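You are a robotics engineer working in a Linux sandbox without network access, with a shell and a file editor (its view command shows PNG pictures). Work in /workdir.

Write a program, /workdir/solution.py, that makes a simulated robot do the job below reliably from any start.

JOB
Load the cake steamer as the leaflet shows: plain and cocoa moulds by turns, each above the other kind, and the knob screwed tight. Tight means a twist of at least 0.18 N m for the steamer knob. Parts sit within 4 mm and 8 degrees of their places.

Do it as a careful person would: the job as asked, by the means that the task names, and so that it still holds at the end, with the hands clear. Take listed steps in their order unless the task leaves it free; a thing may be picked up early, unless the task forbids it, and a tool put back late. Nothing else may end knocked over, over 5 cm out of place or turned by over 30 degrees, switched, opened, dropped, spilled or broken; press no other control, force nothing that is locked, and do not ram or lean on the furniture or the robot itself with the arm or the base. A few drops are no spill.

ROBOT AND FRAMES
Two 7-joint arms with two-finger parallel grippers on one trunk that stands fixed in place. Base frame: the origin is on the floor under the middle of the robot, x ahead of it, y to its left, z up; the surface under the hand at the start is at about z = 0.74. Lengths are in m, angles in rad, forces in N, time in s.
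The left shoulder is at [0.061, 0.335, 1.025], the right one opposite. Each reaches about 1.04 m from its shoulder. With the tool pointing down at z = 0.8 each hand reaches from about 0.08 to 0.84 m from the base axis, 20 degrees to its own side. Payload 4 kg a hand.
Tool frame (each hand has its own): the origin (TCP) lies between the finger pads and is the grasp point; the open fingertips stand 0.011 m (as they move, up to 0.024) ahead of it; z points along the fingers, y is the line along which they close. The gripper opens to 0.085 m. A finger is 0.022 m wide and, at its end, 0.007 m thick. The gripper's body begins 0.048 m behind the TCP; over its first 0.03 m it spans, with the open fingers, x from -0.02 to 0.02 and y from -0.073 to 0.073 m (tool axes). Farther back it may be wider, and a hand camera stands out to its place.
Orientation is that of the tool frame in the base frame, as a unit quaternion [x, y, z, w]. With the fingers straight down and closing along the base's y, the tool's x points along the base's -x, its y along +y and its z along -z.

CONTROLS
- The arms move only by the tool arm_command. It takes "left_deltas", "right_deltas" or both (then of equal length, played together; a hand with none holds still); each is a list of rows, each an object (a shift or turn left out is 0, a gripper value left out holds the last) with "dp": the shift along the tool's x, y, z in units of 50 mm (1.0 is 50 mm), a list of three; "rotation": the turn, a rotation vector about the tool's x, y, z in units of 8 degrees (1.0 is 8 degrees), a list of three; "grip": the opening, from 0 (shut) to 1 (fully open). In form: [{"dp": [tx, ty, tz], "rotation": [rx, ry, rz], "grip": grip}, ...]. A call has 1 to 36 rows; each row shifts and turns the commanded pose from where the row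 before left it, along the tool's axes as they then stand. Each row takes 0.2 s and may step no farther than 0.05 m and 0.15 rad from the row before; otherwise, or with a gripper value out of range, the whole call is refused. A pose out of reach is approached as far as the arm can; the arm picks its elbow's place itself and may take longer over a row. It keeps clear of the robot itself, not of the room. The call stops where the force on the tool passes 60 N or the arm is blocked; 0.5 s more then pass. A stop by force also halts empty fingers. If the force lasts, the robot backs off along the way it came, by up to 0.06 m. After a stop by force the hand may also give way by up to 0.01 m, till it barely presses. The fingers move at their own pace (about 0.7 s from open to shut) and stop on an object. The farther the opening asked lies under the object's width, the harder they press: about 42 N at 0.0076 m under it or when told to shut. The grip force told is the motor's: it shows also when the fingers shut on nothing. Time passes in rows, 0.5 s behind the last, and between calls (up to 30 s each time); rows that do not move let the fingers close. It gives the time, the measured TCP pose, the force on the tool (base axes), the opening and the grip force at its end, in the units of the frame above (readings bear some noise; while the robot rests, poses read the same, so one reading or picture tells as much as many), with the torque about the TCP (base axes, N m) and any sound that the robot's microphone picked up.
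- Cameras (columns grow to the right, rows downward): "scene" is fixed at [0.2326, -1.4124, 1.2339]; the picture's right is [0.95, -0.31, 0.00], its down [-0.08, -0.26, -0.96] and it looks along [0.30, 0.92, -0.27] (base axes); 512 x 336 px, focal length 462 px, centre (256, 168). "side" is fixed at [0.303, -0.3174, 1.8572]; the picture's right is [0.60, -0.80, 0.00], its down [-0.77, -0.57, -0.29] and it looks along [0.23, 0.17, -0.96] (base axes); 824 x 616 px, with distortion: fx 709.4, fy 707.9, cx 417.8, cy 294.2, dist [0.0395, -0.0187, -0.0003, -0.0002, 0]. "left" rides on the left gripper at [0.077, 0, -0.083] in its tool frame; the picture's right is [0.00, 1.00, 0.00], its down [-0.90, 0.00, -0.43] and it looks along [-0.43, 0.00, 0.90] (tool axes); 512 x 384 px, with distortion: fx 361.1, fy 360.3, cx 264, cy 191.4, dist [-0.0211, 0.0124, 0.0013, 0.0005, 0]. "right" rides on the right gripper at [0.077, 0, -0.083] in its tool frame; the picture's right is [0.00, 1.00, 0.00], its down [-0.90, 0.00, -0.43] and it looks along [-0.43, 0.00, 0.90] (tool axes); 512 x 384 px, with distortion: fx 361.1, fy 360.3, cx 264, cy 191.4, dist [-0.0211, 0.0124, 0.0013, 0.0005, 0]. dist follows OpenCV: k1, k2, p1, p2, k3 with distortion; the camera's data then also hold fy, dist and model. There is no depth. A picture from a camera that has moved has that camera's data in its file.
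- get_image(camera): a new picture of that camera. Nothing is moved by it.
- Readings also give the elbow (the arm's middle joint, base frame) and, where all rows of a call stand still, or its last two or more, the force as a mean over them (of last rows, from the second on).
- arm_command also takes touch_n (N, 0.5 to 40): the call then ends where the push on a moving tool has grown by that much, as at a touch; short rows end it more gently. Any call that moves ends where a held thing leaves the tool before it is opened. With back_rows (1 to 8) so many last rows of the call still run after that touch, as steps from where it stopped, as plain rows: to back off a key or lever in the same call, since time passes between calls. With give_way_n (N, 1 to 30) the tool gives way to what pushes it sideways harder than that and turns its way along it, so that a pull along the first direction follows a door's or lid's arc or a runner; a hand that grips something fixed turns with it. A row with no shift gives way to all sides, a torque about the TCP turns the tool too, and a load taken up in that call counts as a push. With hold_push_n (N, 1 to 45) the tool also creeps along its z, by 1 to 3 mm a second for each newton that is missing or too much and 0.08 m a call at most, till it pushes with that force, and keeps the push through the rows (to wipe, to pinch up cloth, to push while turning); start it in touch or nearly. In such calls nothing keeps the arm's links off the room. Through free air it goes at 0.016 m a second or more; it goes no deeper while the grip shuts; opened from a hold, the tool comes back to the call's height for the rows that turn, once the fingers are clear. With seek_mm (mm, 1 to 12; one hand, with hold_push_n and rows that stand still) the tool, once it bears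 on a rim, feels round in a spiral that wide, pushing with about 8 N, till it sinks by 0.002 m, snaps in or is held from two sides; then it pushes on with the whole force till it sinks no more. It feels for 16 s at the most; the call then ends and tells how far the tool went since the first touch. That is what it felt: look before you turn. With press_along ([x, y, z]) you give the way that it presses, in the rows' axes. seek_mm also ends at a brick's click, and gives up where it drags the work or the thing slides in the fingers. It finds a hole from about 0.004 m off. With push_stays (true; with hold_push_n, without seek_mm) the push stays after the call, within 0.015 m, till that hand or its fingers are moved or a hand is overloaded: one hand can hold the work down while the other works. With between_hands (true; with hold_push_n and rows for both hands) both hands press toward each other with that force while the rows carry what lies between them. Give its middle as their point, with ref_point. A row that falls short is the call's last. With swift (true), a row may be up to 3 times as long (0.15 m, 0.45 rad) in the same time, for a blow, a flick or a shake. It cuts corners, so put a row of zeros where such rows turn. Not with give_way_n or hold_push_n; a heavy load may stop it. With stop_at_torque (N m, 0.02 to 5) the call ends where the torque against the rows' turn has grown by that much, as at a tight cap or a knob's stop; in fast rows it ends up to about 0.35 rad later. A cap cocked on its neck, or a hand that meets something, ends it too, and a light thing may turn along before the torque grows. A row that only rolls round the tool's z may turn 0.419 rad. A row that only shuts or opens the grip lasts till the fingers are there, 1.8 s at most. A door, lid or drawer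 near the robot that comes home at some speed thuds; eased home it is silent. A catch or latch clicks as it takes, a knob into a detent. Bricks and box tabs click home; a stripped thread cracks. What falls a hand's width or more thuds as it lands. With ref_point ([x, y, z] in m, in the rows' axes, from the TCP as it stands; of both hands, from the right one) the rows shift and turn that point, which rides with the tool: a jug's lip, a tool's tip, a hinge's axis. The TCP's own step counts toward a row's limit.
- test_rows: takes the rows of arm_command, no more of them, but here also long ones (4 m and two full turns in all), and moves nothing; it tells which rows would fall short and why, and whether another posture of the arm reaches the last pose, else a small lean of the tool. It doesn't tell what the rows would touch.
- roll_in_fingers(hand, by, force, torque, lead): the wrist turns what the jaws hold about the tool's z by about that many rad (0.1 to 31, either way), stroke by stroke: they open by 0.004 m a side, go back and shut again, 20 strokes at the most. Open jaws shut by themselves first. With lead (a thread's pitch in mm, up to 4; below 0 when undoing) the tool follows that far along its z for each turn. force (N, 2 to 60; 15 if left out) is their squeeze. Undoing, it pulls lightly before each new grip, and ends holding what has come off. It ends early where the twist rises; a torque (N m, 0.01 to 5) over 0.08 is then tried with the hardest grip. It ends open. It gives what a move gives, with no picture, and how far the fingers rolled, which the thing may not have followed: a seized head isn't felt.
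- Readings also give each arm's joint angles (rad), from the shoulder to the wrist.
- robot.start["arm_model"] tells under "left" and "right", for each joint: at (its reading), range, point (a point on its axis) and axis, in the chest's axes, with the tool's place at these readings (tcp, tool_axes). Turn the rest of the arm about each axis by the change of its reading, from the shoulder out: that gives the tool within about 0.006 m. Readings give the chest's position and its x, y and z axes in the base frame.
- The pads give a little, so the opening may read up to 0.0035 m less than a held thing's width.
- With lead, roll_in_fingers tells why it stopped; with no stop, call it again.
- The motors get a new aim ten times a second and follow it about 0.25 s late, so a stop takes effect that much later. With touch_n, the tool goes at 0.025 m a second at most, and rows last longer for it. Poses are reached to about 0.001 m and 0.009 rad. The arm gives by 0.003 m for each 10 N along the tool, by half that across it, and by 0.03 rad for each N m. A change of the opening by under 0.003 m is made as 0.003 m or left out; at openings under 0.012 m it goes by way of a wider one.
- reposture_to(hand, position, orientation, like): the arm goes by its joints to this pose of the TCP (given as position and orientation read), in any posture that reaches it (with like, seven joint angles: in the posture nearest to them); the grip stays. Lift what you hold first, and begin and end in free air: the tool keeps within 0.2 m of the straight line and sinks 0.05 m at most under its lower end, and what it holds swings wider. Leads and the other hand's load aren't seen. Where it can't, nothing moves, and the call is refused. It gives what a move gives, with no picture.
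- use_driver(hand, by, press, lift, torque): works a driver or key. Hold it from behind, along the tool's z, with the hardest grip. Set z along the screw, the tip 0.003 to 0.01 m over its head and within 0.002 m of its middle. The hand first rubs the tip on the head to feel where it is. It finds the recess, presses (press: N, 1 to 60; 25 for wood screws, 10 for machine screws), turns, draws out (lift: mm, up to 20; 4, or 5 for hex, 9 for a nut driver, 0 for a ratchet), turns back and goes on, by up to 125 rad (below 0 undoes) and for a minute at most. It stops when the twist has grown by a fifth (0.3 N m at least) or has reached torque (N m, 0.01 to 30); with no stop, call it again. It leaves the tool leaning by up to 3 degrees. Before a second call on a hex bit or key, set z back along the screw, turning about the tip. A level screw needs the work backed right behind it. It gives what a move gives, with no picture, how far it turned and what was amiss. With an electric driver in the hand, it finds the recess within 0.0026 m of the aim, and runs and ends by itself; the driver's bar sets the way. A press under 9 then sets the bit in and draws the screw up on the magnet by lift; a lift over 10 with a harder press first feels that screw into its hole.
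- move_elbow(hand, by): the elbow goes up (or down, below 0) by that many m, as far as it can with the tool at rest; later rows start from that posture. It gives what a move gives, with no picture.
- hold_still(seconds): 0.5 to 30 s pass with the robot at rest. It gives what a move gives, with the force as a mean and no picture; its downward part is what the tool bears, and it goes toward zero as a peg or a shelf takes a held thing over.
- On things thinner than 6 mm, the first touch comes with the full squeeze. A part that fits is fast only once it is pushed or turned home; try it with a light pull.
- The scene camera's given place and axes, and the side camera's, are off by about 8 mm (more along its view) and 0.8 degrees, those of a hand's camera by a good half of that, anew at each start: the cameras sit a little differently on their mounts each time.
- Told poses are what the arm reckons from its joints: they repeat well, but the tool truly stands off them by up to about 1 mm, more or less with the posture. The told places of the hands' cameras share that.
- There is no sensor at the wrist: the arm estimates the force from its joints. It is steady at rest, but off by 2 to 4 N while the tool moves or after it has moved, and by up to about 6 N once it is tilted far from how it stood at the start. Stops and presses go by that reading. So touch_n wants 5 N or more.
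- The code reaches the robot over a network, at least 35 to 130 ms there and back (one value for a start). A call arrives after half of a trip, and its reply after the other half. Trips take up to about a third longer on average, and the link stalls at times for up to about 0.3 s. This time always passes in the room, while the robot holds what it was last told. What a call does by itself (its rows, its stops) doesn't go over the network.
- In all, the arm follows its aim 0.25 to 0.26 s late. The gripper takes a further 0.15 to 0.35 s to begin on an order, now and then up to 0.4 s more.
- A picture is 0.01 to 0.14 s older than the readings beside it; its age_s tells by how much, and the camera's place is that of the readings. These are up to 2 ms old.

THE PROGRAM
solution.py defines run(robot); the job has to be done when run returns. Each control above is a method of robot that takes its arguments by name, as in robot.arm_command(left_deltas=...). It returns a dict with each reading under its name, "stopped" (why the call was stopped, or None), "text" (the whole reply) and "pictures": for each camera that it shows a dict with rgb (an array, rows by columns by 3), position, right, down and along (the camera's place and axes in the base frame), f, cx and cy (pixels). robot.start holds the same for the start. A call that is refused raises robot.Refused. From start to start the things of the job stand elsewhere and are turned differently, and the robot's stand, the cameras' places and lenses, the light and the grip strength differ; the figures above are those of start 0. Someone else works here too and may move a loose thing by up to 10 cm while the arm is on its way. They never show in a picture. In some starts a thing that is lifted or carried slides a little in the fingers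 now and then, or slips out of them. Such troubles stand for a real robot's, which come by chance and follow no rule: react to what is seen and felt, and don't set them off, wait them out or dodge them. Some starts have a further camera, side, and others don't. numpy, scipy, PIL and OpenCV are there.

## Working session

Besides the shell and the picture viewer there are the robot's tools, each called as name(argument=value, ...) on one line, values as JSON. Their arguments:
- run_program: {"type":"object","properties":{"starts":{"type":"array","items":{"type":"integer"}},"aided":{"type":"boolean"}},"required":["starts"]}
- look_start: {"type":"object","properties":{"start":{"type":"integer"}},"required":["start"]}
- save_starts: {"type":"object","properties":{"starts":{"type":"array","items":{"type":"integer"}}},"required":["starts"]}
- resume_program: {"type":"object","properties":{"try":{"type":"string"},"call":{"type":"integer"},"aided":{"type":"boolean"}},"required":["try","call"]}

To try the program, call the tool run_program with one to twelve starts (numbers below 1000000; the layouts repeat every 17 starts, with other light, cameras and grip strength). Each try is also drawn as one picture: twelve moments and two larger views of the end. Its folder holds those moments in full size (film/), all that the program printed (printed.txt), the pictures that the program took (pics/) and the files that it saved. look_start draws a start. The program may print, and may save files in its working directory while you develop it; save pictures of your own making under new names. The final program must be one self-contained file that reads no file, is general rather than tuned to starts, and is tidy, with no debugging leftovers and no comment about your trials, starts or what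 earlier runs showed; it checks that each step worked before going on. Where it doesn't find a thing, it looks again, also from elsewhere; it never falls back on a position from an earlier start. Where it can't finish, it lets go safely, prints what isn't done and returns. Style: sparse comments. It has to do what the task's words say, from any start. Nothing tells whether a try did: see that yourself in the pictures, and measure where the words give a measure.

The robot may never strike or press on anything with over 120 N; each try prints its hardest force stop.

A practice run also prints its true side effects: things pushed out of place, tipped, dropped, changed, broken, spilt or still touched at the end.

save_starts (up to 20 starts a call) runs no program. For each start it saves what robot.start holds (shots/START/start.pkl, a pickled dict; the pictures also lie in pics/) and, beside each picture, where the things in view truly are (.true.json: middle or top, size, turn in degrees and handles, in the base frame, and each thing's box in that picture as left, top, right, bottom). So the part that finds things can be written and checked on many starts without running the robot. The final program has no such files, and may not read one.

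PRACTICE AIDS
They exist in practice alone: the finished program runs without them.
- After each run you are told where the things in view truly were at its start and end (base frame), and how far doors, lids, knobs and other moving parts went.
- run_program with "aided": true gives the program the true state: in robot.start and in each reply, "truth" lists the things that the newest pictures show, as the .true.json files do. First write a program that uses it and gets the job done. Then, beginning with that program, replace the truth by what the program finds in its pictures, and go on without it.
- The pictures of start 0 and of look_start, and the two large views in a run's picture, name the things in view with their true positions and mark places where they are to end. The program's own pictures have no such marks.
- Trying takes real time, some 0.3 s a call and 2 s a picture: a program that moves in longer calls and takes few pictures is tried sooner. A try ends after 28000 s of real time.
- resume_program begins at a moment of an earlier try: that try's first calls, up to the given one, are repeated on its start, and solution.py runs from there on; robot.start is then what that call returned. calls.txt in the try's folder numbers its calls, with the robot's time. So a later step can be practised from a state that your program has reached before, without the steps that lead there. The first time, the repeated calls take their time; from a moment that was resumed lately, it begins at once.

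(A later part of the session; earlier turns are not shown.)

View /workdir/v/a.jpg

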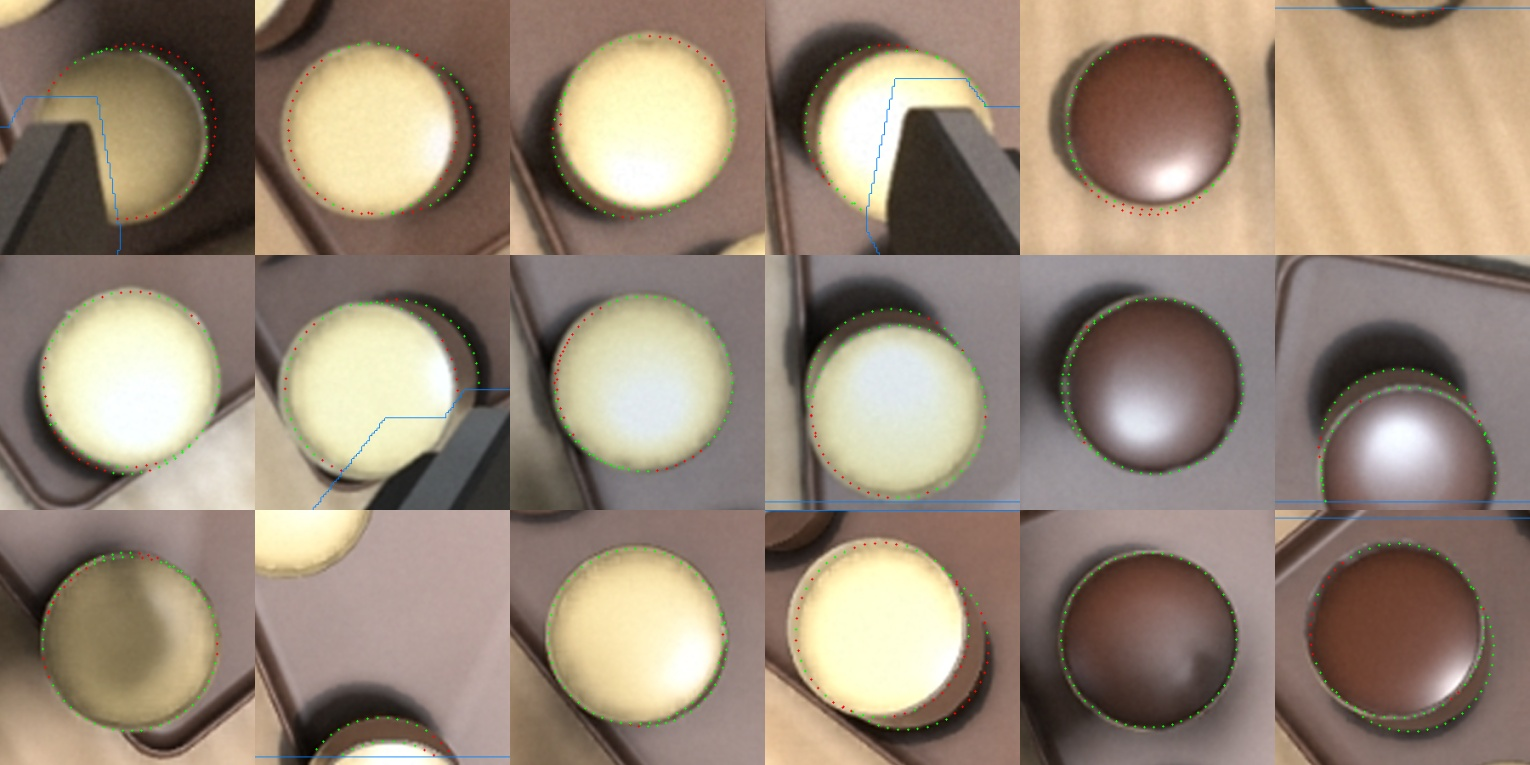

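```bash
cd /workdir && cat mk.sh && wc -l src/* && cat src/a_model.py
```

```text
#!/bin/bash
cd /workdir; cat src/a_model.py src/b_arm.py src/c_vision.py src/d_job.py "$@" > solution.py; python3 -m py_compile solution.py
  171 src/a_model.py
  239 src/b_arm.py
  227 src/c_vision.py
    0 src/d_job.py
  637 total
"""Loads the cake steamer: moulds, spacer, tier, moulds, spacer, cover, sleeve, knob."""
from collections import namedtuple
from functools import lru_cache

import cv2
import numpy as np
from scipy.signal import fftconvolve
from scipy.spatial.transform import Rotation

DEG = np.pi / 180
UP = np.array([0.0, 0.0, 1.0])
TABLE = 0.74
TRAY_FLOOR = 0.004
CLUTTER = 0.04

# Sizes in m. A solid is a cylinder with round holes (x, y, radius); a rough one shows no true edge.
Solid = namedtuple('Solid', 'radius bottom top holes rough', defaults=((), False))
# hold: the height of the fingertips over the part's foot; leans: of the hand, in degrees.
Shape = namedtuple('Shape', 'solids width hold leans')
PLATE = 0.0846
HOLES = tuple((0.037 * x, 0.037 * y, 0.0235) for x, y in ((1, 1), (-1, 1), (-1, -1), (1, -1)))
BORE = ((0, 0, 0.0062),)
ROD_TOP = 0.189
PLATES, MOULDS = ('stand', 'tier', 'cover'), ('plain', 'cocoa')
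MOULD = Shape((Solid(0.0215, 0, 0.018, rough=True), Solid(0.027, 0.018, 0.033)),
              0.054, 0.021, (-32, -24, -16, 0, 8, 16, 24, 32))
SHAPES = {
    'plain': MOULD,
    'cocoa': MOULD,
    'spacer': Shape((Solid(0.0088, 0, 0.034, BORE),), 0.0176, 0.016, (-34, -28, -20, 0, 20, 30, 38)),
    'tier': Shape((Solid(PLATE, 0, 0.004, HOLES), Solid(0.0104, 0.004, 0.018)), 0.0208, 0.0058, (-32, 35)),
    'cover': Shape((Solid(PLATE, 0, 0.003), Solid(0.0104, 0.010, 0.026, BORE)), 0.0208, 0.012, (-30, -20, 20, 30)),
    'sleeve': Shape((Solid(0.0122, 0, 0.020, BORE),), 0.0244, 0.009, (-30, -20, 0, 10, 20, 30, 38)),
    'knob': Shape((Solid(0.0157, 0, 0.018),), 0.032, 0.009, (-30, -20, -10, 0, 10, 20, 30)),
    'stand': Shape((Solid(PLATE, 0.028, 0.032, HOLES), Solid(0.0104, 0.032, 0.046),
                    Solid(0.0057, 0.046, 0.173, rough=True), Solid(0.0025, 0.173, ROD_TOP)), 0.008, 0.15, ()),
}


class Trouble(Exception):
    pass


def unit(v):
    return v / np.linalg.norm(v, axis=-1, keepdims=True)


def turn(v):
    return Rotation.from_rotvec(v).as_matrix()


def wrap(angle, period=2 * np.pi):
    return (angle + period / 2) % period - period / 2


def level(v):
    return np.hypot(v[..., 0], v[..., 1])


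def circle(count):
    around = np.arange(count) * 2 * np.pi / count
    return np.c_[np.cos(around), np.sin(around), 0 * around]


class Thing:
    """A part, with p the middle of its foot and R its axes."""

    def __init__(self, kind, p, R=np.eye(3)):
        self.kind, self.shape = kind, SHAPES[kind]
        self.p, self.R = np.array(p, float), np.array(R, float)
        self.height = self.shape.solids[-1].top
        self.radius = max(s.radius for s in self.shape.solids)

    def copy(self):
        return Thing(self.kind, self.p, self.R)

    @property
    def yaw(self):
        return np.arctan2(self.R[1, 0], self.R[0, 0])

    @property
    def tilt(self):
        return np.arccos(np.clip(self.R[2, 2], -1, 1))

    def cylinders(self):
        x, y, z = self.p
        return [(x, y, s.radius, z + s.top) for s in self.shape.solids]


# A tool pose is [x, y, z, heading, lean]. The fingers close level; they lean from straight
# down toward the heading, which counts whole turns.
def attitude(heading, lean):
    heading, lean = np.broadcast_arrays(heading, lean)
    ch, sh, cl, sl = np.cos(heading), np.sin(heading), np.cos(lean), np.sin(lean)
    rows = [-cl * ch, -sh, sl * ch, -cl * sh, ch, sl * sh, -sl, 0 * cl, -cl]
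    return np.stack(rows, -1).reshape(heading.shape + (3, 3))


def axes_of(pose):
    return attitude(pose[..., 3], pose[..., 4])


def shifted(pose, by):
    return pose + np.r_[by, 0, 0]


def raised(pose, by):
    return shifted(pose, by * UP)


def fingertip(opening):
    return np.sqrt(0.05715 ** 2 - (opening / 2 - 0.005) ** 2) - 0.0325


def grip_pose(shape, foot, heading, lean):
    """The pose in which the lowest corners of the pads lie on the part's sides."""
    across = 0.0085 * np.clip(lean / (30 * DEG), -1, 1)
    point = foot + UP * (shape.hold + (0.011 - abs(across)) * abs(np.sin(lean)))
    tcp = point - attitude(heading, lean) @ [across, 0, fingertip(shape.width)]
    return np.concatenate([tcp, np.stack(np.broadcast_arrays(heading, lean), -1)], -1)


def finger_boxes(opening):
    y, tip = opening / 2, fingertip(opening)
    boxes = [(-0.011, 0.011, y, y + 0.007, tip - 0.006, tip),
             (-0.011, 0.011, y, y + 0.014, tip - 0.040, tip - 0.006),
             (-0.0195, 0.0195, y, y + 0.033, tip - 0.056, tip - 0.040),
             (-0.0195, 0.0195, y, y / 2 + 0.053, -0.05, tip - 0.056)]
    return boxes + [(a, b, -d, -c, e, f) for a, b, c, d, e, f in boxes]


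EYE, GAZE = np.array([0.077, 0, -0.083]), np.array([-0.43, 0, 0.903])
BODY_BOXES = [(-0.0195, 0.0195, -0.073, 0.073, -0.095, -0.048),
              (-0.055, -0.031, -0.018, 0.018, -0.120, -0.083),
              (0.035, 0.065, -0.006, 0.006, -0.125, -0.103),
              (0.062, 0.099, -0.015, 0.015, -0.116, -0.083),
              (0.035, 0.077, -0.047, 0.047, -0.170, -0.133)]


@lru_cache(maxsize=None)
def hand_points(opening):
    """Points on the skin of the fingers and of the body, in tool axes."""
    def skin(box):
        spans = np.reshape(box, (3, 2))
        ticks = [np.linspace(a, b, int((b - a) / 0.011) + 2) for a, b in spans]
        grid = np.stack(np.meshgrid(*ticks), -1).reshape(-1, 3)
        return grid[np.isin(grid[:, 0], spans[0]) | (grid[:, 2] == spans[2, 1])]
    barrel = [0.038 * circle(24) + UP * z for z in (-0.10, -0.12, -0.14, -0.16, -0.19, -0.22)]
    return (np.vstack([skin(box) for box in finger_boxes(opening)]),
            np.vstack([skin(box) for box in BODY_BOXES] + barrel))


def gap_to(points, cylinders):
    """For each set of points, its least distance to posts that rise from the table."""
    gap = np.full(len(points), 0.1)
    low, high = points.min(1) - 0.05, points.max(1) + 0.05
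    for x, y, r, top in cylinders:
        near = ((low[:, 0] < x + r) & (high[:, 0] > x - r) & (low[:, 1] < y + r)
                & (high[:, 1] > y - r) & (low[:, 2] < top))
        if near.any():
            q = points[near]
            out, over = np.hypot(q[..., 0] - x, q[..., 1] - y) - r, q[..., 2] - top
            if r > 0.05:
                over = 7 * over  # the height of a plate is known well
            d = np.where((out > 0) & (over > 0), np.hypot(out, over), np.maximum(out, over))
            gap[near] = np.minimum(gap[near], d.min(1))
    return gap


def placed_at(points, poses):
    return poses[:, None, :3] + points @ np.swapaxes(axes_of(poses), 1, 2)
```

```bash
cd /workdir && cat src/b_arm.py
```

```text
def between(a, b, step, swing):
    """Poses from just after a up to b."""
    d = b - a
    count = max(np.linalg.norm(d[:3]) / step, np.hypot(d[3], d[4]) / swing, 1)
    count = int(np.ceil(count - 1e-6))
    return a + d * np.arange(1, count + 1)[:, None] / count


UPPER_ARM, FOREARM = 0.4208, 0.3143


class Arm:
    def __init__(self, robot, name):
        self.robot, self.name = robot, name
        self.side = 1 if name == 'left' else -1
        self.shoulder = np.array(robot.start['chest position']) + [0.061, 0.335 * self.side, 0]
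        self.mount = np.zeros(6)
        self.held = None
        self.read(robot.start)
        self.aim = (self.p, self.R)

    def read(self, reply):
        def value(key):
            return reply[f'{self.name}_{key}']
        self.reply = reply
        self.p = np.array(value('position'))
        self.R = Rotation.from_quat(value('orientation')).as_matrix()
        self.opening = value('grip_width')
        self.force = np.array(value('contact_force'))
        rough = self.bearing(self.p - 0.31 * self.R[:, 2]) + self.side * (np.pi - value('joint angles')[6])
        heading = rough + wrap(np.arctan2(-self.R[0, 1], self.R[1, 1]) - rough)
        self.pose = np.r_[self.p, heading, np.arctan2(-self.R[2, 0], -self.R[2, 2])]

    def bearing(self, point):
        d = point - self.shoulder
        return np.arctan2(d[..., 1], d[..., 0])

    def margins(self, poses):
        """The reach (m), the wrist's roll and the wrist's bend (rad) that the poses leave to spare."""
        tool = axes_of(poses)[..., 2]
        wrist = poses[..., :3] - 0.3095 * tool
        d, bearing = wrist - self.shoulder, self.bearing(wrist)
        span = np.linalg.norm(d, axis=-1)
        reach = np.minimum(np.minimum(0.734 - span, span - 0.27), level(d) - 0.15)
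        roll = self.side * (poses[..., 3] - bearing)
        corner = np.arccos(np.clip((span ** 2 + FOREARM ** 2 - UPPER_ARM ** 2) / (2 * span * FOREARM), -1, 1))
        pitch = np.arctan2(d[..., 2], level(d)) - corner
        outward = tool[..., 0] * np.cos(bearing) + tool[..., 1] * np.sin(bearing)
        # A wrist that comes near straight may flip over.
        least = np.arcsin(np.sin(pitch) * outward - np.cos(pitch) * tool[..., 2])
        most = np.arccos(np.cos(pitch) * outward + np.sin(pitch) * tool[..., 2])
        return reach, np.minimum(roll - 6 * DEG, 350 * DEG - roll), np.minimum(least - 0.28, 1.95 - most)

    def play(self, poses, **options):
        """Goes through the poses, one a row. Returns why it stopped, if it did."""
        for first in range(0, len(poses), 36):
            rows = []
            p, R = self.aim
            for pose in poses[first:first + 36]:
                axes = axes_of(pose)
                rows.append({'dp': (R.T @ (pose[:3] - p) / 0.05).tolist(),
                             'rotation': (Rotation.from_matrix(R.T @ axes).as_rotvec() / (8 * DEG)).tolist()})
                p, R = pose[:3], axes
            self.read(self.robot.arm_command(**{self.name + '_deltas': rows}, **options))
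            slack = Rotation.from_matrix(R.T @ self.R).as_rotvec()
            astray = np.linalg.norm(self.p - p) > 0.004 or np.linalg.norm(slack) > 0.03
            if self.reply['stopped'] or astray:
                self.aim = (self.p, self.R)
                return self.reply['stopped'] or 'fell short'
            self.aim = (p + 0.3 * (self.p - p), R @ turn(0.3 * slack))
        return None

    def move(self, *goals, speed=0.18, **options):
        poses, here = [], self.pose
        for goal in goals:
            if poses:
                poses.append(here)
            poses.extend(between(here, goal, 0.2 * speed, 0.12))
            here = goal
        return self.play(poses, **options)

    def feel(self, goal, speed=0.02, force=9):
        """Goes to the goal until something is met. Returns the distance that is left."""
        left = np.inf
        for _ in range(5):
            stopped = self.move(goal, speed=speed, touch_n=force)
            before, left = left, np.linalg.norm(goal[:3] - self.p)
            # Joint friction can pass for a touch, so a touch only counts when it repeats.
            if not stopped or left < 0.0015 or before - left < 0.002:
                break
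            speed = min(speed, 0.012)
        return left

    def grip(self, opening):
        rows = [{'grip': float(np.clip(opening / 0.085, 0, 1))}]
        self.read(self.robot.arm_command(**{self.name + '_deltas': rows}))

    def take(self, thing):
        self.held = Thing(thing.kind, self.R.T @ (thing.p - self.p), self.R.T @ thing.R)

    def load(self):
        return Thing(self.held.kind, self.p + self.R @ self.held.p, self.R @ self.held.R)

    def holds(self):
        return abs(self.opening - self.held.shape.width + 0.001) < 0.005

    def skin(self):
        points = np.vstack(hand_points(round(self.opening, 3)))
        if self.held:
            body = np.vstack([circle(30) * r + UP * s.bottom for s in self.held.shape.solids
                              for r in np.arange(s.radius, 0, -0.015)])
            points = np.vstack([points, self.held.p + body @ self.held.R.T])
        return points


Plan = namedtuple('Plan', 'cost arm thing pick place')


def strain(margin, least, enough):
    """0 with enough margin, 1 with the least, and out of the question below that."""
    return np.where(margin < least, np.inf, np.clip((enough - margin) / (enough - least), 0, 1) ** 2)


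class Room:
    """What stands on the table, and the ways of the hands among it."""

    def __init__(self):
        self.table = TABLE
        self.stand = None
        self.stack = []
        self.loose = []
        self.back = 0.8
        self.sides = (-np.inf, np.inf)

    def things(self):
        return ([self.stand] if self.stand else []) + self.stack + self.loose

    def fence(self):
        """The leaflet leans behind the parts, and other things may stand beside them."""
        self.back = max(t.p[0] + t.radius for t in self.things())
        self.sides = (min(t.p[1] - t.radius for t in self.things()) - 0.04,
                      max(t.p[1] + t.radius for t in self.things()) + 0.04)

    def clearance(self, points, but=None):
        gap = gap_to(points, [c for t in self.things() if t is not but for c in t.cylinders()])
        x, y, z = points[..., 0], points[..., 1], points[..., 2] - self.table
        leaflet = 0.85 * (self.back + 0.02 + 0.55 * z - x)
        beside = np.maximum(z - 0.06, np.minimum(y - self.sides[0], self.sides[1] - y))
        return np.minimum(gap, np.minimum(leaflet, beside).min(1))

    def strain_of(self, arm, poses, opening, rise, but=None):
        """How awkward each pose is to come down to from rise above it."""
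        reach, roll, bend = np.minimum(arm.margins(poses), arm.margins(raised(poses, rise)))
        cost = strain(reach, 0.002, 0.04) + strain(roll, 0, 25 * DEG) + strain(bend, 0, 0.25)
        wrist = poses[:, :3] - 0.3095 * axes_of(poses)[..., 2]
        cost += strain(arm.side * wrist[:, 1], -0.3, -0.1)
        fine = np.isfinite(cost)
        if fine.any():
            fingers, body = (self.clearance(placed_at(q, poses[fine]), but) for q in hand_points(opening))
            cost[fine] += 3 * strain(fingers, 0.0012, 0.012) + 3 * strain(body, 0.003, 0.018)
        return cost

    def hover(self, thing):
        """How far to lift a loose part so that it clears all the others."""
        return self.table + CLUTTER + 0.018 - thing.p[2]

    def plans(self, arm, thing, seat, rise):
        """The best way for each lean in which the arm can take the thing to its seat."""
        shape, found = thing.shape, []
        headings = arm.side * np.arange(-70, 380, 10) * DEG
        ends = headings + (wrap(seat.yaw - thing.yaw, np.pi / 2) if thing.kind == 'tier' else 0)
        change = ends[None] - headings[:, None]
        for lean in np.array(shape.leans) * DEG:
            picks, places = grip_pose(shape, thing.p, headings, lean), grip_pose(shape, seat.p, ends, lean)
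            first = self.strain_of(arm, picks, round(shape.width + 0.012, 3), self.hover(thing), thing)
            second = self.strain_of(arm, places, round(shape.width + 0.006, 3), rise)
            cost = (first[:, None] + second[None] + 0.15 * abs(change) + 0.2 * abs(lean) + 0.3 * (lean > 0)
                    + 0.03 * abs(headings - arm.pose[3])[:, None])
            if thing.kind == 'tier':
                cost[abs(wrap(change - seat.yaw + thing.yaw, np.pi / 2)) > 0.01] = np.inf
            i, j = np.unravel_index(np.argmin(cost), cost.shape)
            if np.isfinite(cost[i, j]):
                found.append(Plan(cost[i, j], arm, thing, picks[i], places[j]))
        return found

    def vantage(self, arm, target, distance, lean, roll):
        """A pose from which the hand's camera looks at the target, with about that roll of the wrist."""
        rolls = np.arange(-30, 390, 10) * DEG
        headings = arm.bearing(target) + arm.side * rolls
        tcp = target - attitude(headings, lean) @ (EYE + distance * GAZE)
        poses = np.c_[tcp, headings, np.full(len(rolls), lean)]
        cost = self.strain_of(arm, poses, 0.085, 0) + abs(rolls - roll)
        cost += strain(self.clearance(placed_at(hand_points(0.085)[0], poses)), 0.015, 0.04)
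        return poses[np.argmin(cost)] if np.isfinite(cost.min()) else None

    def route(self, arm, goal):
        """Waypoints from where the arm is to the goal, well clear of everything."""
        here, skin = arm.pose, arm.skin()
        routes = [[goal]]
        aside = np.r_[0.52, 0.24 * arm.side]

        def outside(pose):
            away = pose[:2] - self.stand.p[:2] if self.stand else np.zeros(2)
            if not 0.03 < np.linalg.norm(away) < 0.12:
                return pose
            return shifted(pose, np.r_[0.05 * unit(unit(away) + unit(aside - pose[:2])), 0])

        for z in (max(here[2], goal[2]), self.table + 0.17, self.table + 0.25):
            a, b = (np.r_[q[:2], max(q[2], z), q[3:]] for q in (here, goal))
            c, d = outside(here), outside(goal)
            z = max(a[2], b[2])
            middle = [np.r_[aside, z, here[3:]], np.r_[aside, z, goal[3:]]]
            routes += [[a, goal], [b, goal], [a, b, goal], [c, d, goal], [c, np.r_[d[:3], here[3:]], d, goal],
                       middle + [goal], [a] + middle + [b, goal], [c] + middle + [d, goal]]
            if not arm.held:
                upright = [q * [1, 1, 1, 1, 0] for q in middle]
                routes += [upright + [goal], [c] + upright + [goal], [a] + upright + [b, goal]]
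        best, least = None, np.inf
        for route in routes:
            stops = [here] + route
            length = sum(np.linalg.norm((b - a) * [1, 1, 1, 0.1, 0.1]) + 0.02 for a, b in zip(stops, stops[1:]))
            if length >= least:
                continue
            poses = np.vstack([here] + [between(a, b, 0.015, 0.15) for a, b in zip(stops, stops[1:])])
            points = placed_at(skin, poses)
            gap = np.minimum(self.clearance(points), points[..., 2].min(1) - self.table - CLUTTER + 0.008)
            reach, roll, bend = arm.margins(poses)
            cost = length
            # Near its two ends a route needs no more room than those ends have.
            away = np.minimum(*(np.linalg.norm((poses - q) * [1, 1, 1, 0.1, 0.1], axis=1) for q in (here, goal)))
            for margin, enough in ((gap, 0.025), (reach, 0.015), (0.1 * roll, 0.01), (0.1 * bend, 0.01)):
                wanted = np.minimum(enough, min(margin[0], margin[-1]) + 0.2 * away)
                cost += 100 * max(0, (wanted - margin).max() - 0.001)
                cost += np.inf if margin.min() < min(0, margin[0] - 0.001) else 0
            if cost < least:
                best, least = route, cost
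        return best
```

```bash
cd /workdir && cat src/c_vision.py
```

```text
def outline(thing, eye):
    """Points on the part's edges, the edges' directions, and the points moved just off the part."""
    eye = (eye - thing.p) @ thing.R
    step = max(np.linalg.norm(eye) / 90, 0.0012)
    across = unit(np.cross(eye, UP))
    found = []
    for solid in thing.shape.solids:
        if solid.rough:
            continue
        for x, y, radius in ((0, 0, -solid.radius),) + solid.holes:
            out = circle(int(2 * np.pi * abs(radius) / step) + 10)
            for z in (solid.bottom, solid.top):
                points = [x, y, z] + abs(radius) * out
                found.append((points, np.cross(UP, out), points + 0.0002 * (UP - np.sign(radius) * out)))
        if solid.top - solid.bottom > 0.01 and level(eye) > 0.4 * abs(eye[2]):
            for out in (across, -across):
                points = np.arange(solid.bottom + step, solid.top - step, step)[:, None] * UP + solid.radius * out
                found.append((points, 0 * points + UP, points + 0.0005 * out))
    points, directions, loosened = (np.vstack(part) @ thing.R.T for part in zip(*found))
    return points + thing.p, directions, loosened + thing.p


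def hidden(points, eye, things):
    blocked = np.zeros(len(points), bool)
    for thing in things:
        start = (points - thing.p) @ thing.R
        way = (eye - thing.p) @ thing.R - start
        nearest = -(start[:, :2] * way[:, :2]).sum(1) / (level(way) ** 2 + 1e-12)
        for solid in thing.shape.solids:
            span = np.sort(np.clip(([solid.bottom, solid.top] - start[:, 2:]) / way[:, 2:], 0, 1), 1)
            closest = start + np.clip(nearest, *span.T)[:, None] * way
            hit = (span[:, 1] > span[:, 0]) & (level(closest) < solid.radius)
            if hit.any():
                ends = start[:, None] + span[..., None] * way[:, None]
                for x, y, radius in solid.holes:
                    hit &= level(ends - [x, y, 0]).max(1) > radius
                blocked |= hit
    return blocked


Edges = namedtuple('Edges', 'points slope miss found')


class View:
    """A picture from a hand's camera, which stands at p with the axes R (right, down, along)."""

    def __init__(self, picture, arm):
        self.image = cv2.GaussianBlur(picture['rgb'].astype(np.float32), (0, 0), 0.6)
        self.focal = np.array([picture['f'], picture.get('fy', picture['f'])])
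        self.centre = np.array([picture['cx'], picture['cy']]) - 0.5
        self.dist = picture.get('dist', np.zeros(5))
        axes = Rotation.from_matrix(np.array([picture[k] for k in ('right', 'down', 'along')]).T).as_matrix()
        self.p, self.R = picture['position'] + axes @ arm.mount[:3], axes @ turn(arm.mount[3:])
        self.open = np.ones(self.image.shape[:2], np.uint8)
        for box in finger_boxes(arm.opening):
            corners = np.stack(np.meshgrid(box[:2], box[2:4], box[4:]), -1).reshape(-1, 3)
            pixels = np.round(self.project(arm.p + corners @ arm.R.T)).astype(np.int32)
            cv2.fillConvexPoly(self.open, cv2.convexHull(pixels), 0)
        self.open = cv2.erode(self.open, np.ones((7, 7), np.uint8), borderValue=0)

    def project(self, points):
        q = (points - self.p) @ self.R
        x, y = np.moveaxis(np.clip(q[..., :2] / np.maximum(q[..., 2:], 0.005), -1.5, 1.5), -1, 0)
        k1, k2, p1, p2, k3 = self.dist
        r2 = x * x + y * y
        scale = 1 + r2 * (k1 + r2 * (k2 + r2 * k3))
        bent = [x * scale + 2 * p1 * x * y + p2 * (r2 + 2 * x * x), y * scale + p1 * (r2 + 2 * y * y) + 2 * p2 * x * y]
        return np.stack(bent, -1) * self.focal + self.centre

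    def sample(self, pixels):
        return cv2.remap(self.image, pixels.astype(np.float32), None, cv2.INTER_CUBIC, borderMode=cv2.BORDER_REPLICATE)

    def shows(self, pixels):
        return cv2.remap(self.open, pixels.astype(np.float32), None, cv2.INTER_NEAREST) > 0

    def colours(self, points, scene):
        pixels = self.project(points)[None]
        return self.sample(pixels)[self.shows(pixels) & ~hidden(points, self.p, scene)]

    def edges(self, thing, scene, reach):
        """By how many pixels the picture's edges miss the part's, and how that changes as it moves."""
        points, directions, loosened = outline(thing, self.p)
        pixels = self.project(points)
        keep = self.shows(pixels[None])[0]
        if keep.any():
            keep[keep] = ~hidden(loosened[keep], self.p, scene)
        if not keep.any():
            return Edges(np.zeros((0, 3)), np.zeros((0, 3)), np.zeros(0), np.zeros(0, bool))
        points, pixels = points[keep], pixels[keep]
        slopes = (self.project(points[:, None] + 1e-5 * np.eye(3)) - pixels[:, None]) / 1e-5
        along = unit(np.einsum('ni,nij->nj', directions[keep], slopes))
        normal = along[:, ::-1] * [1, -1]
        ticks = np.arange(-reach - 1, reach + 1.1, 0.5)
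        probes = pixels[:, None] + ticks[:, None] * normal[:, None]
        lanes = [self.sample(probes + k * along[:, None]) for k in (-1.5, 0, 1.5)]
        profile = sum(lanes) / 3
        step = np.linalg.norm(profile[:, 2:] - profile[:, :-2], axis=2)
        skew = np.linalg.norm(lanes[2] - lanes[0], axis=2)[:, 2:-2] / 3
        before, at, after = step[:, :-2], step[:, 1:-1], step[:, 2:]
        peak = (at >= before) & (at > after) & (at > 5 + 1.5 * skew) & self.shows(probes[:, 2:-2])
        best = np.argmax(peak * np.sqrt(at) * np.exp(-0.7 * (ticks[2:-2] / reach) ** 2), 1)
        before, at, after, peak = (v[np.arange(len(best)), best] for v in (before, at, after, peak))
        miss = ticks[2:-2][best] + 0.25 * np.clip((before - after) / (before - 2 * at + after - 1e-6), -1, 1)
        return Edges(points, np.einsum('nij,nj->ni', slopes, normal), miss, peak)

    def rings(self, z, radii, floor):
        """Places at that height that look like the middle of such circles, as (score, point)."""
        corners = [[u, v, 1] @ self.R.T for u in (-0.72, 0.72) for v in (-0.54, 0.54)]
        spots = np.array([self.p + d * (self.p[2] - z) / max(-d[2], 0.5) for d in corners])[:, :2]
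        low, high = spots.min(0) - 0.5 * radii[0], spots.max(0) + 0.5 * radii[0]
        x, y = np.meshgrid(*(np.arange(a, b, 0.001) for a, b in zip(low, high)))
        grid = np.stack([x, y, 0 * x + z], -1)
        pixels = self.project(grid)
        flat, seen = self.sample(pixels), self.shows(pixels)
        gx, gy = (cv2.Sobel(flat, cv2.CV_32F, *d, scale=0.125) for d in ((1, 0), (0, 1)))
        field = ((gx + 1j * gy) ** 2).sum(2)
        field *= seen / (abs(field) + 16)
        ticks = np.arange(-int(1000 * radii[0]) - 3, int(1000 * radii[0]) + 4)
        offset = ticks[None] + 1j * ticks[:, None]
        band = sum(np.exp(-(abs(offset) - 1000 * r) ** 2) for r in radii)
        band /= band.sum()
        score = fftconvolve(field, band * np.exp(-2j * np.angle(offset)), 'same').real
        score = (score / np.maximum(fftconvolve(seen, band, 'same'), 0.6)).astype(np.float32)
        peaks = (score > floor) & (score == cv2.dilate(score, np.ones((13, 13), np.uint8)))
        return list(zip(score[peaks], grid[peaks]))


class Freedom:
    """Lets some parts, or some cameras, move as one body by about these amounts (m and degrees)."""

    def __init__(self, movers, shift, swing=0, pivot=None, axes=np.eye(3)):
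        self.movers, self.axes = movers, axes
        self.pivot = movers[0].p.copy() if pivot is None else pivot
        self.scale = np.r_[np.ones(3) * shift, np.ones(3) * swing * DEG]
        self.moved = np.zeros(6)

    def effect(self, view, thing, edges):
        if thing in self.movers:
            slope, pivot, axes = edges.slope, self.pivot, self.axes
        elif view in self.movers:
            slope, pivot, axes = -edges.slope, view.p, view.R
        else:
            return np.zeros((len(edges.points), 6))
        return np.c_[slope @ axes, np.cross(edges.points - pivot, slope) @ axes] * self.scale

    def apply(self, step):
        self.moved += step
        shift, swing = np.reshape(step * self.scale, (2, 3))
        for mover in self.movers:
            pivot, axes = (mover.p, mover.R) if isinstance(mover, View) else (self.pivot, self.axes)
            rotation = turn(axes @ swing)
            mover.p, mover.R = pivot + rotation @ (mover.p - pivot) + axes @ shift, rotation @ mover.R
        self.pivot = self.pivot + self.axes @ shift


def adjust(views, things, freedoms, scene=(), reaches=(8, 5, 3, 2, 2)):
    """Moves parts and cameras within their freedoms until the edges agree."""
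    scene = list(scene) + [t for t in things if t not in scene]
    for reach in reaches:
        effects, misses = [], []
        for view in views:
            for thing in things:
                edges = view.edges(thing, scene, reach)
                effects.append(np.hstack([f.effect(view, thing, edges) for f in freedoms])[edges.found])
                misses.append(edges.miss[edges.found])
        effect, miss = np.vstack(effects), np.concatenate(misses)
        moved = np.concatenate([f.moved for f in freedoms])
        step, spread = 0 * moved, 0.2 * reach
        for width in spread * np.array([8, 4, 2, 1.5, 1, 1, 1, 1]):
            weighted = effect.T / (1 + ((miss - effect @ step) / width) ** 2) / max(spread, 1)
            step = np.linalg.solve(weighted @ effect + np.eye(len(step)), weighted @ miss - moved)
        for freedom, part in zip(freedoms, step.reshape(-1, 6)):
            freedom.apply(part)


def support(views, thing, scene=()):
    """The share of the part's edges in sight that the pictures show, and how many points are in sight."""
    scene = [thing] + [t for t in scene if t is not thing]
    edges = [view.edges(thing, scene, 1.5) for view in views]
    count = sum(len(e.found) for e in edges)
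    return sum((e.found & (abs(e.miss) < 1.2)).sum() for e in edges) / max(count, 1), count


def spot(view, kind, heights, floor=0.3):
    """Upright parts of that kind that the view suggests, with their foot at one of the heights; best first."""
    solid = SHAPES[kind].solids[0 if kind in PLATES else -1]
    radii = [solid.radius] + [r for x, y, r in solid.holes if x == 0]
    rings = sorted((ring for z in heights for ring in view.rings(z + solid.top, radii, floor)), key=lambda r: -r[0])
    found = []
    for _, point in rings:
        if all(level(point - t.p) > 0.6 * t.radius for t in found):
            found.append(Thing(kind, point - solid.top * UP))
    if solid.holes is HOLES:
        for thing in found[:3]:
            holes = [(score, complex(*(point - thing.p)[:2]))
                     for score, point in view.rings(thing.p[2] + solid.top, [HOLES[0][2]], 0.2)]
            votes = sum(-score * (d / abs(d)) ** 4 for score, d in holes if abs(abs(d) - 0.0523) < 0.005)
            thing.R = turn(UP * np.angle(votes) / 4)
    return found[:3] if kind in PLATES else found


def slacks(views):
    return [Freedom([view], 0.0003, 0.04) for view in views]


def find_stand(view):
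    """The empty stand, seen by a camera whose true place is not known yet."""
    found = spot(view, 'stand', TABLE + np.arange(-0.016, 0.017, 0.004), 0.45)
    for stand in found:
        adjust([view], [stand], [Freedom([stand], 0.004, (0.5, 0.5, 3))], reaches=(4, 3, 2))
    # The tier looks much the same but lies lower.
    found = [t for t in found if support([view], t)[0] > 0.5 and t.p[2] > TABLE - 0.018]
    return max(found, key=lambda t: t.p[2], default=None)


def calibrate(views, sightings):
    """Returns the stand and the camera's true place on its mount, from sightings of the one by the other."""
    stand = Thing('stand', np.r_[np.median([t.p[:2] for t in sightings], 0), TABLE],
                  turn(UP * np.angle(sum(np.exp(4j * t.yaw) for t in sightings)) / 4))
    mount, errors = Freedom(views, 0.005, 0.5), slacks(views)
    for view, seen, error in zip(views, sightings, errors):
        error.apply(np.r_[(stand.p - seen.p) @ view.R, 0, 0, 0] / error.scale)
    placing = Freedom([stand], (0.02, 0.02, 0.0007), (0.03, 0.03, 3))
    adjust(views, [stand], [mount, placing] + errors, reaches=(5, 5, 4, 3, 2, 2))
    return stand, mount.moved * mount.scale, max(abs(error.moved).max() for error in errors)
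```

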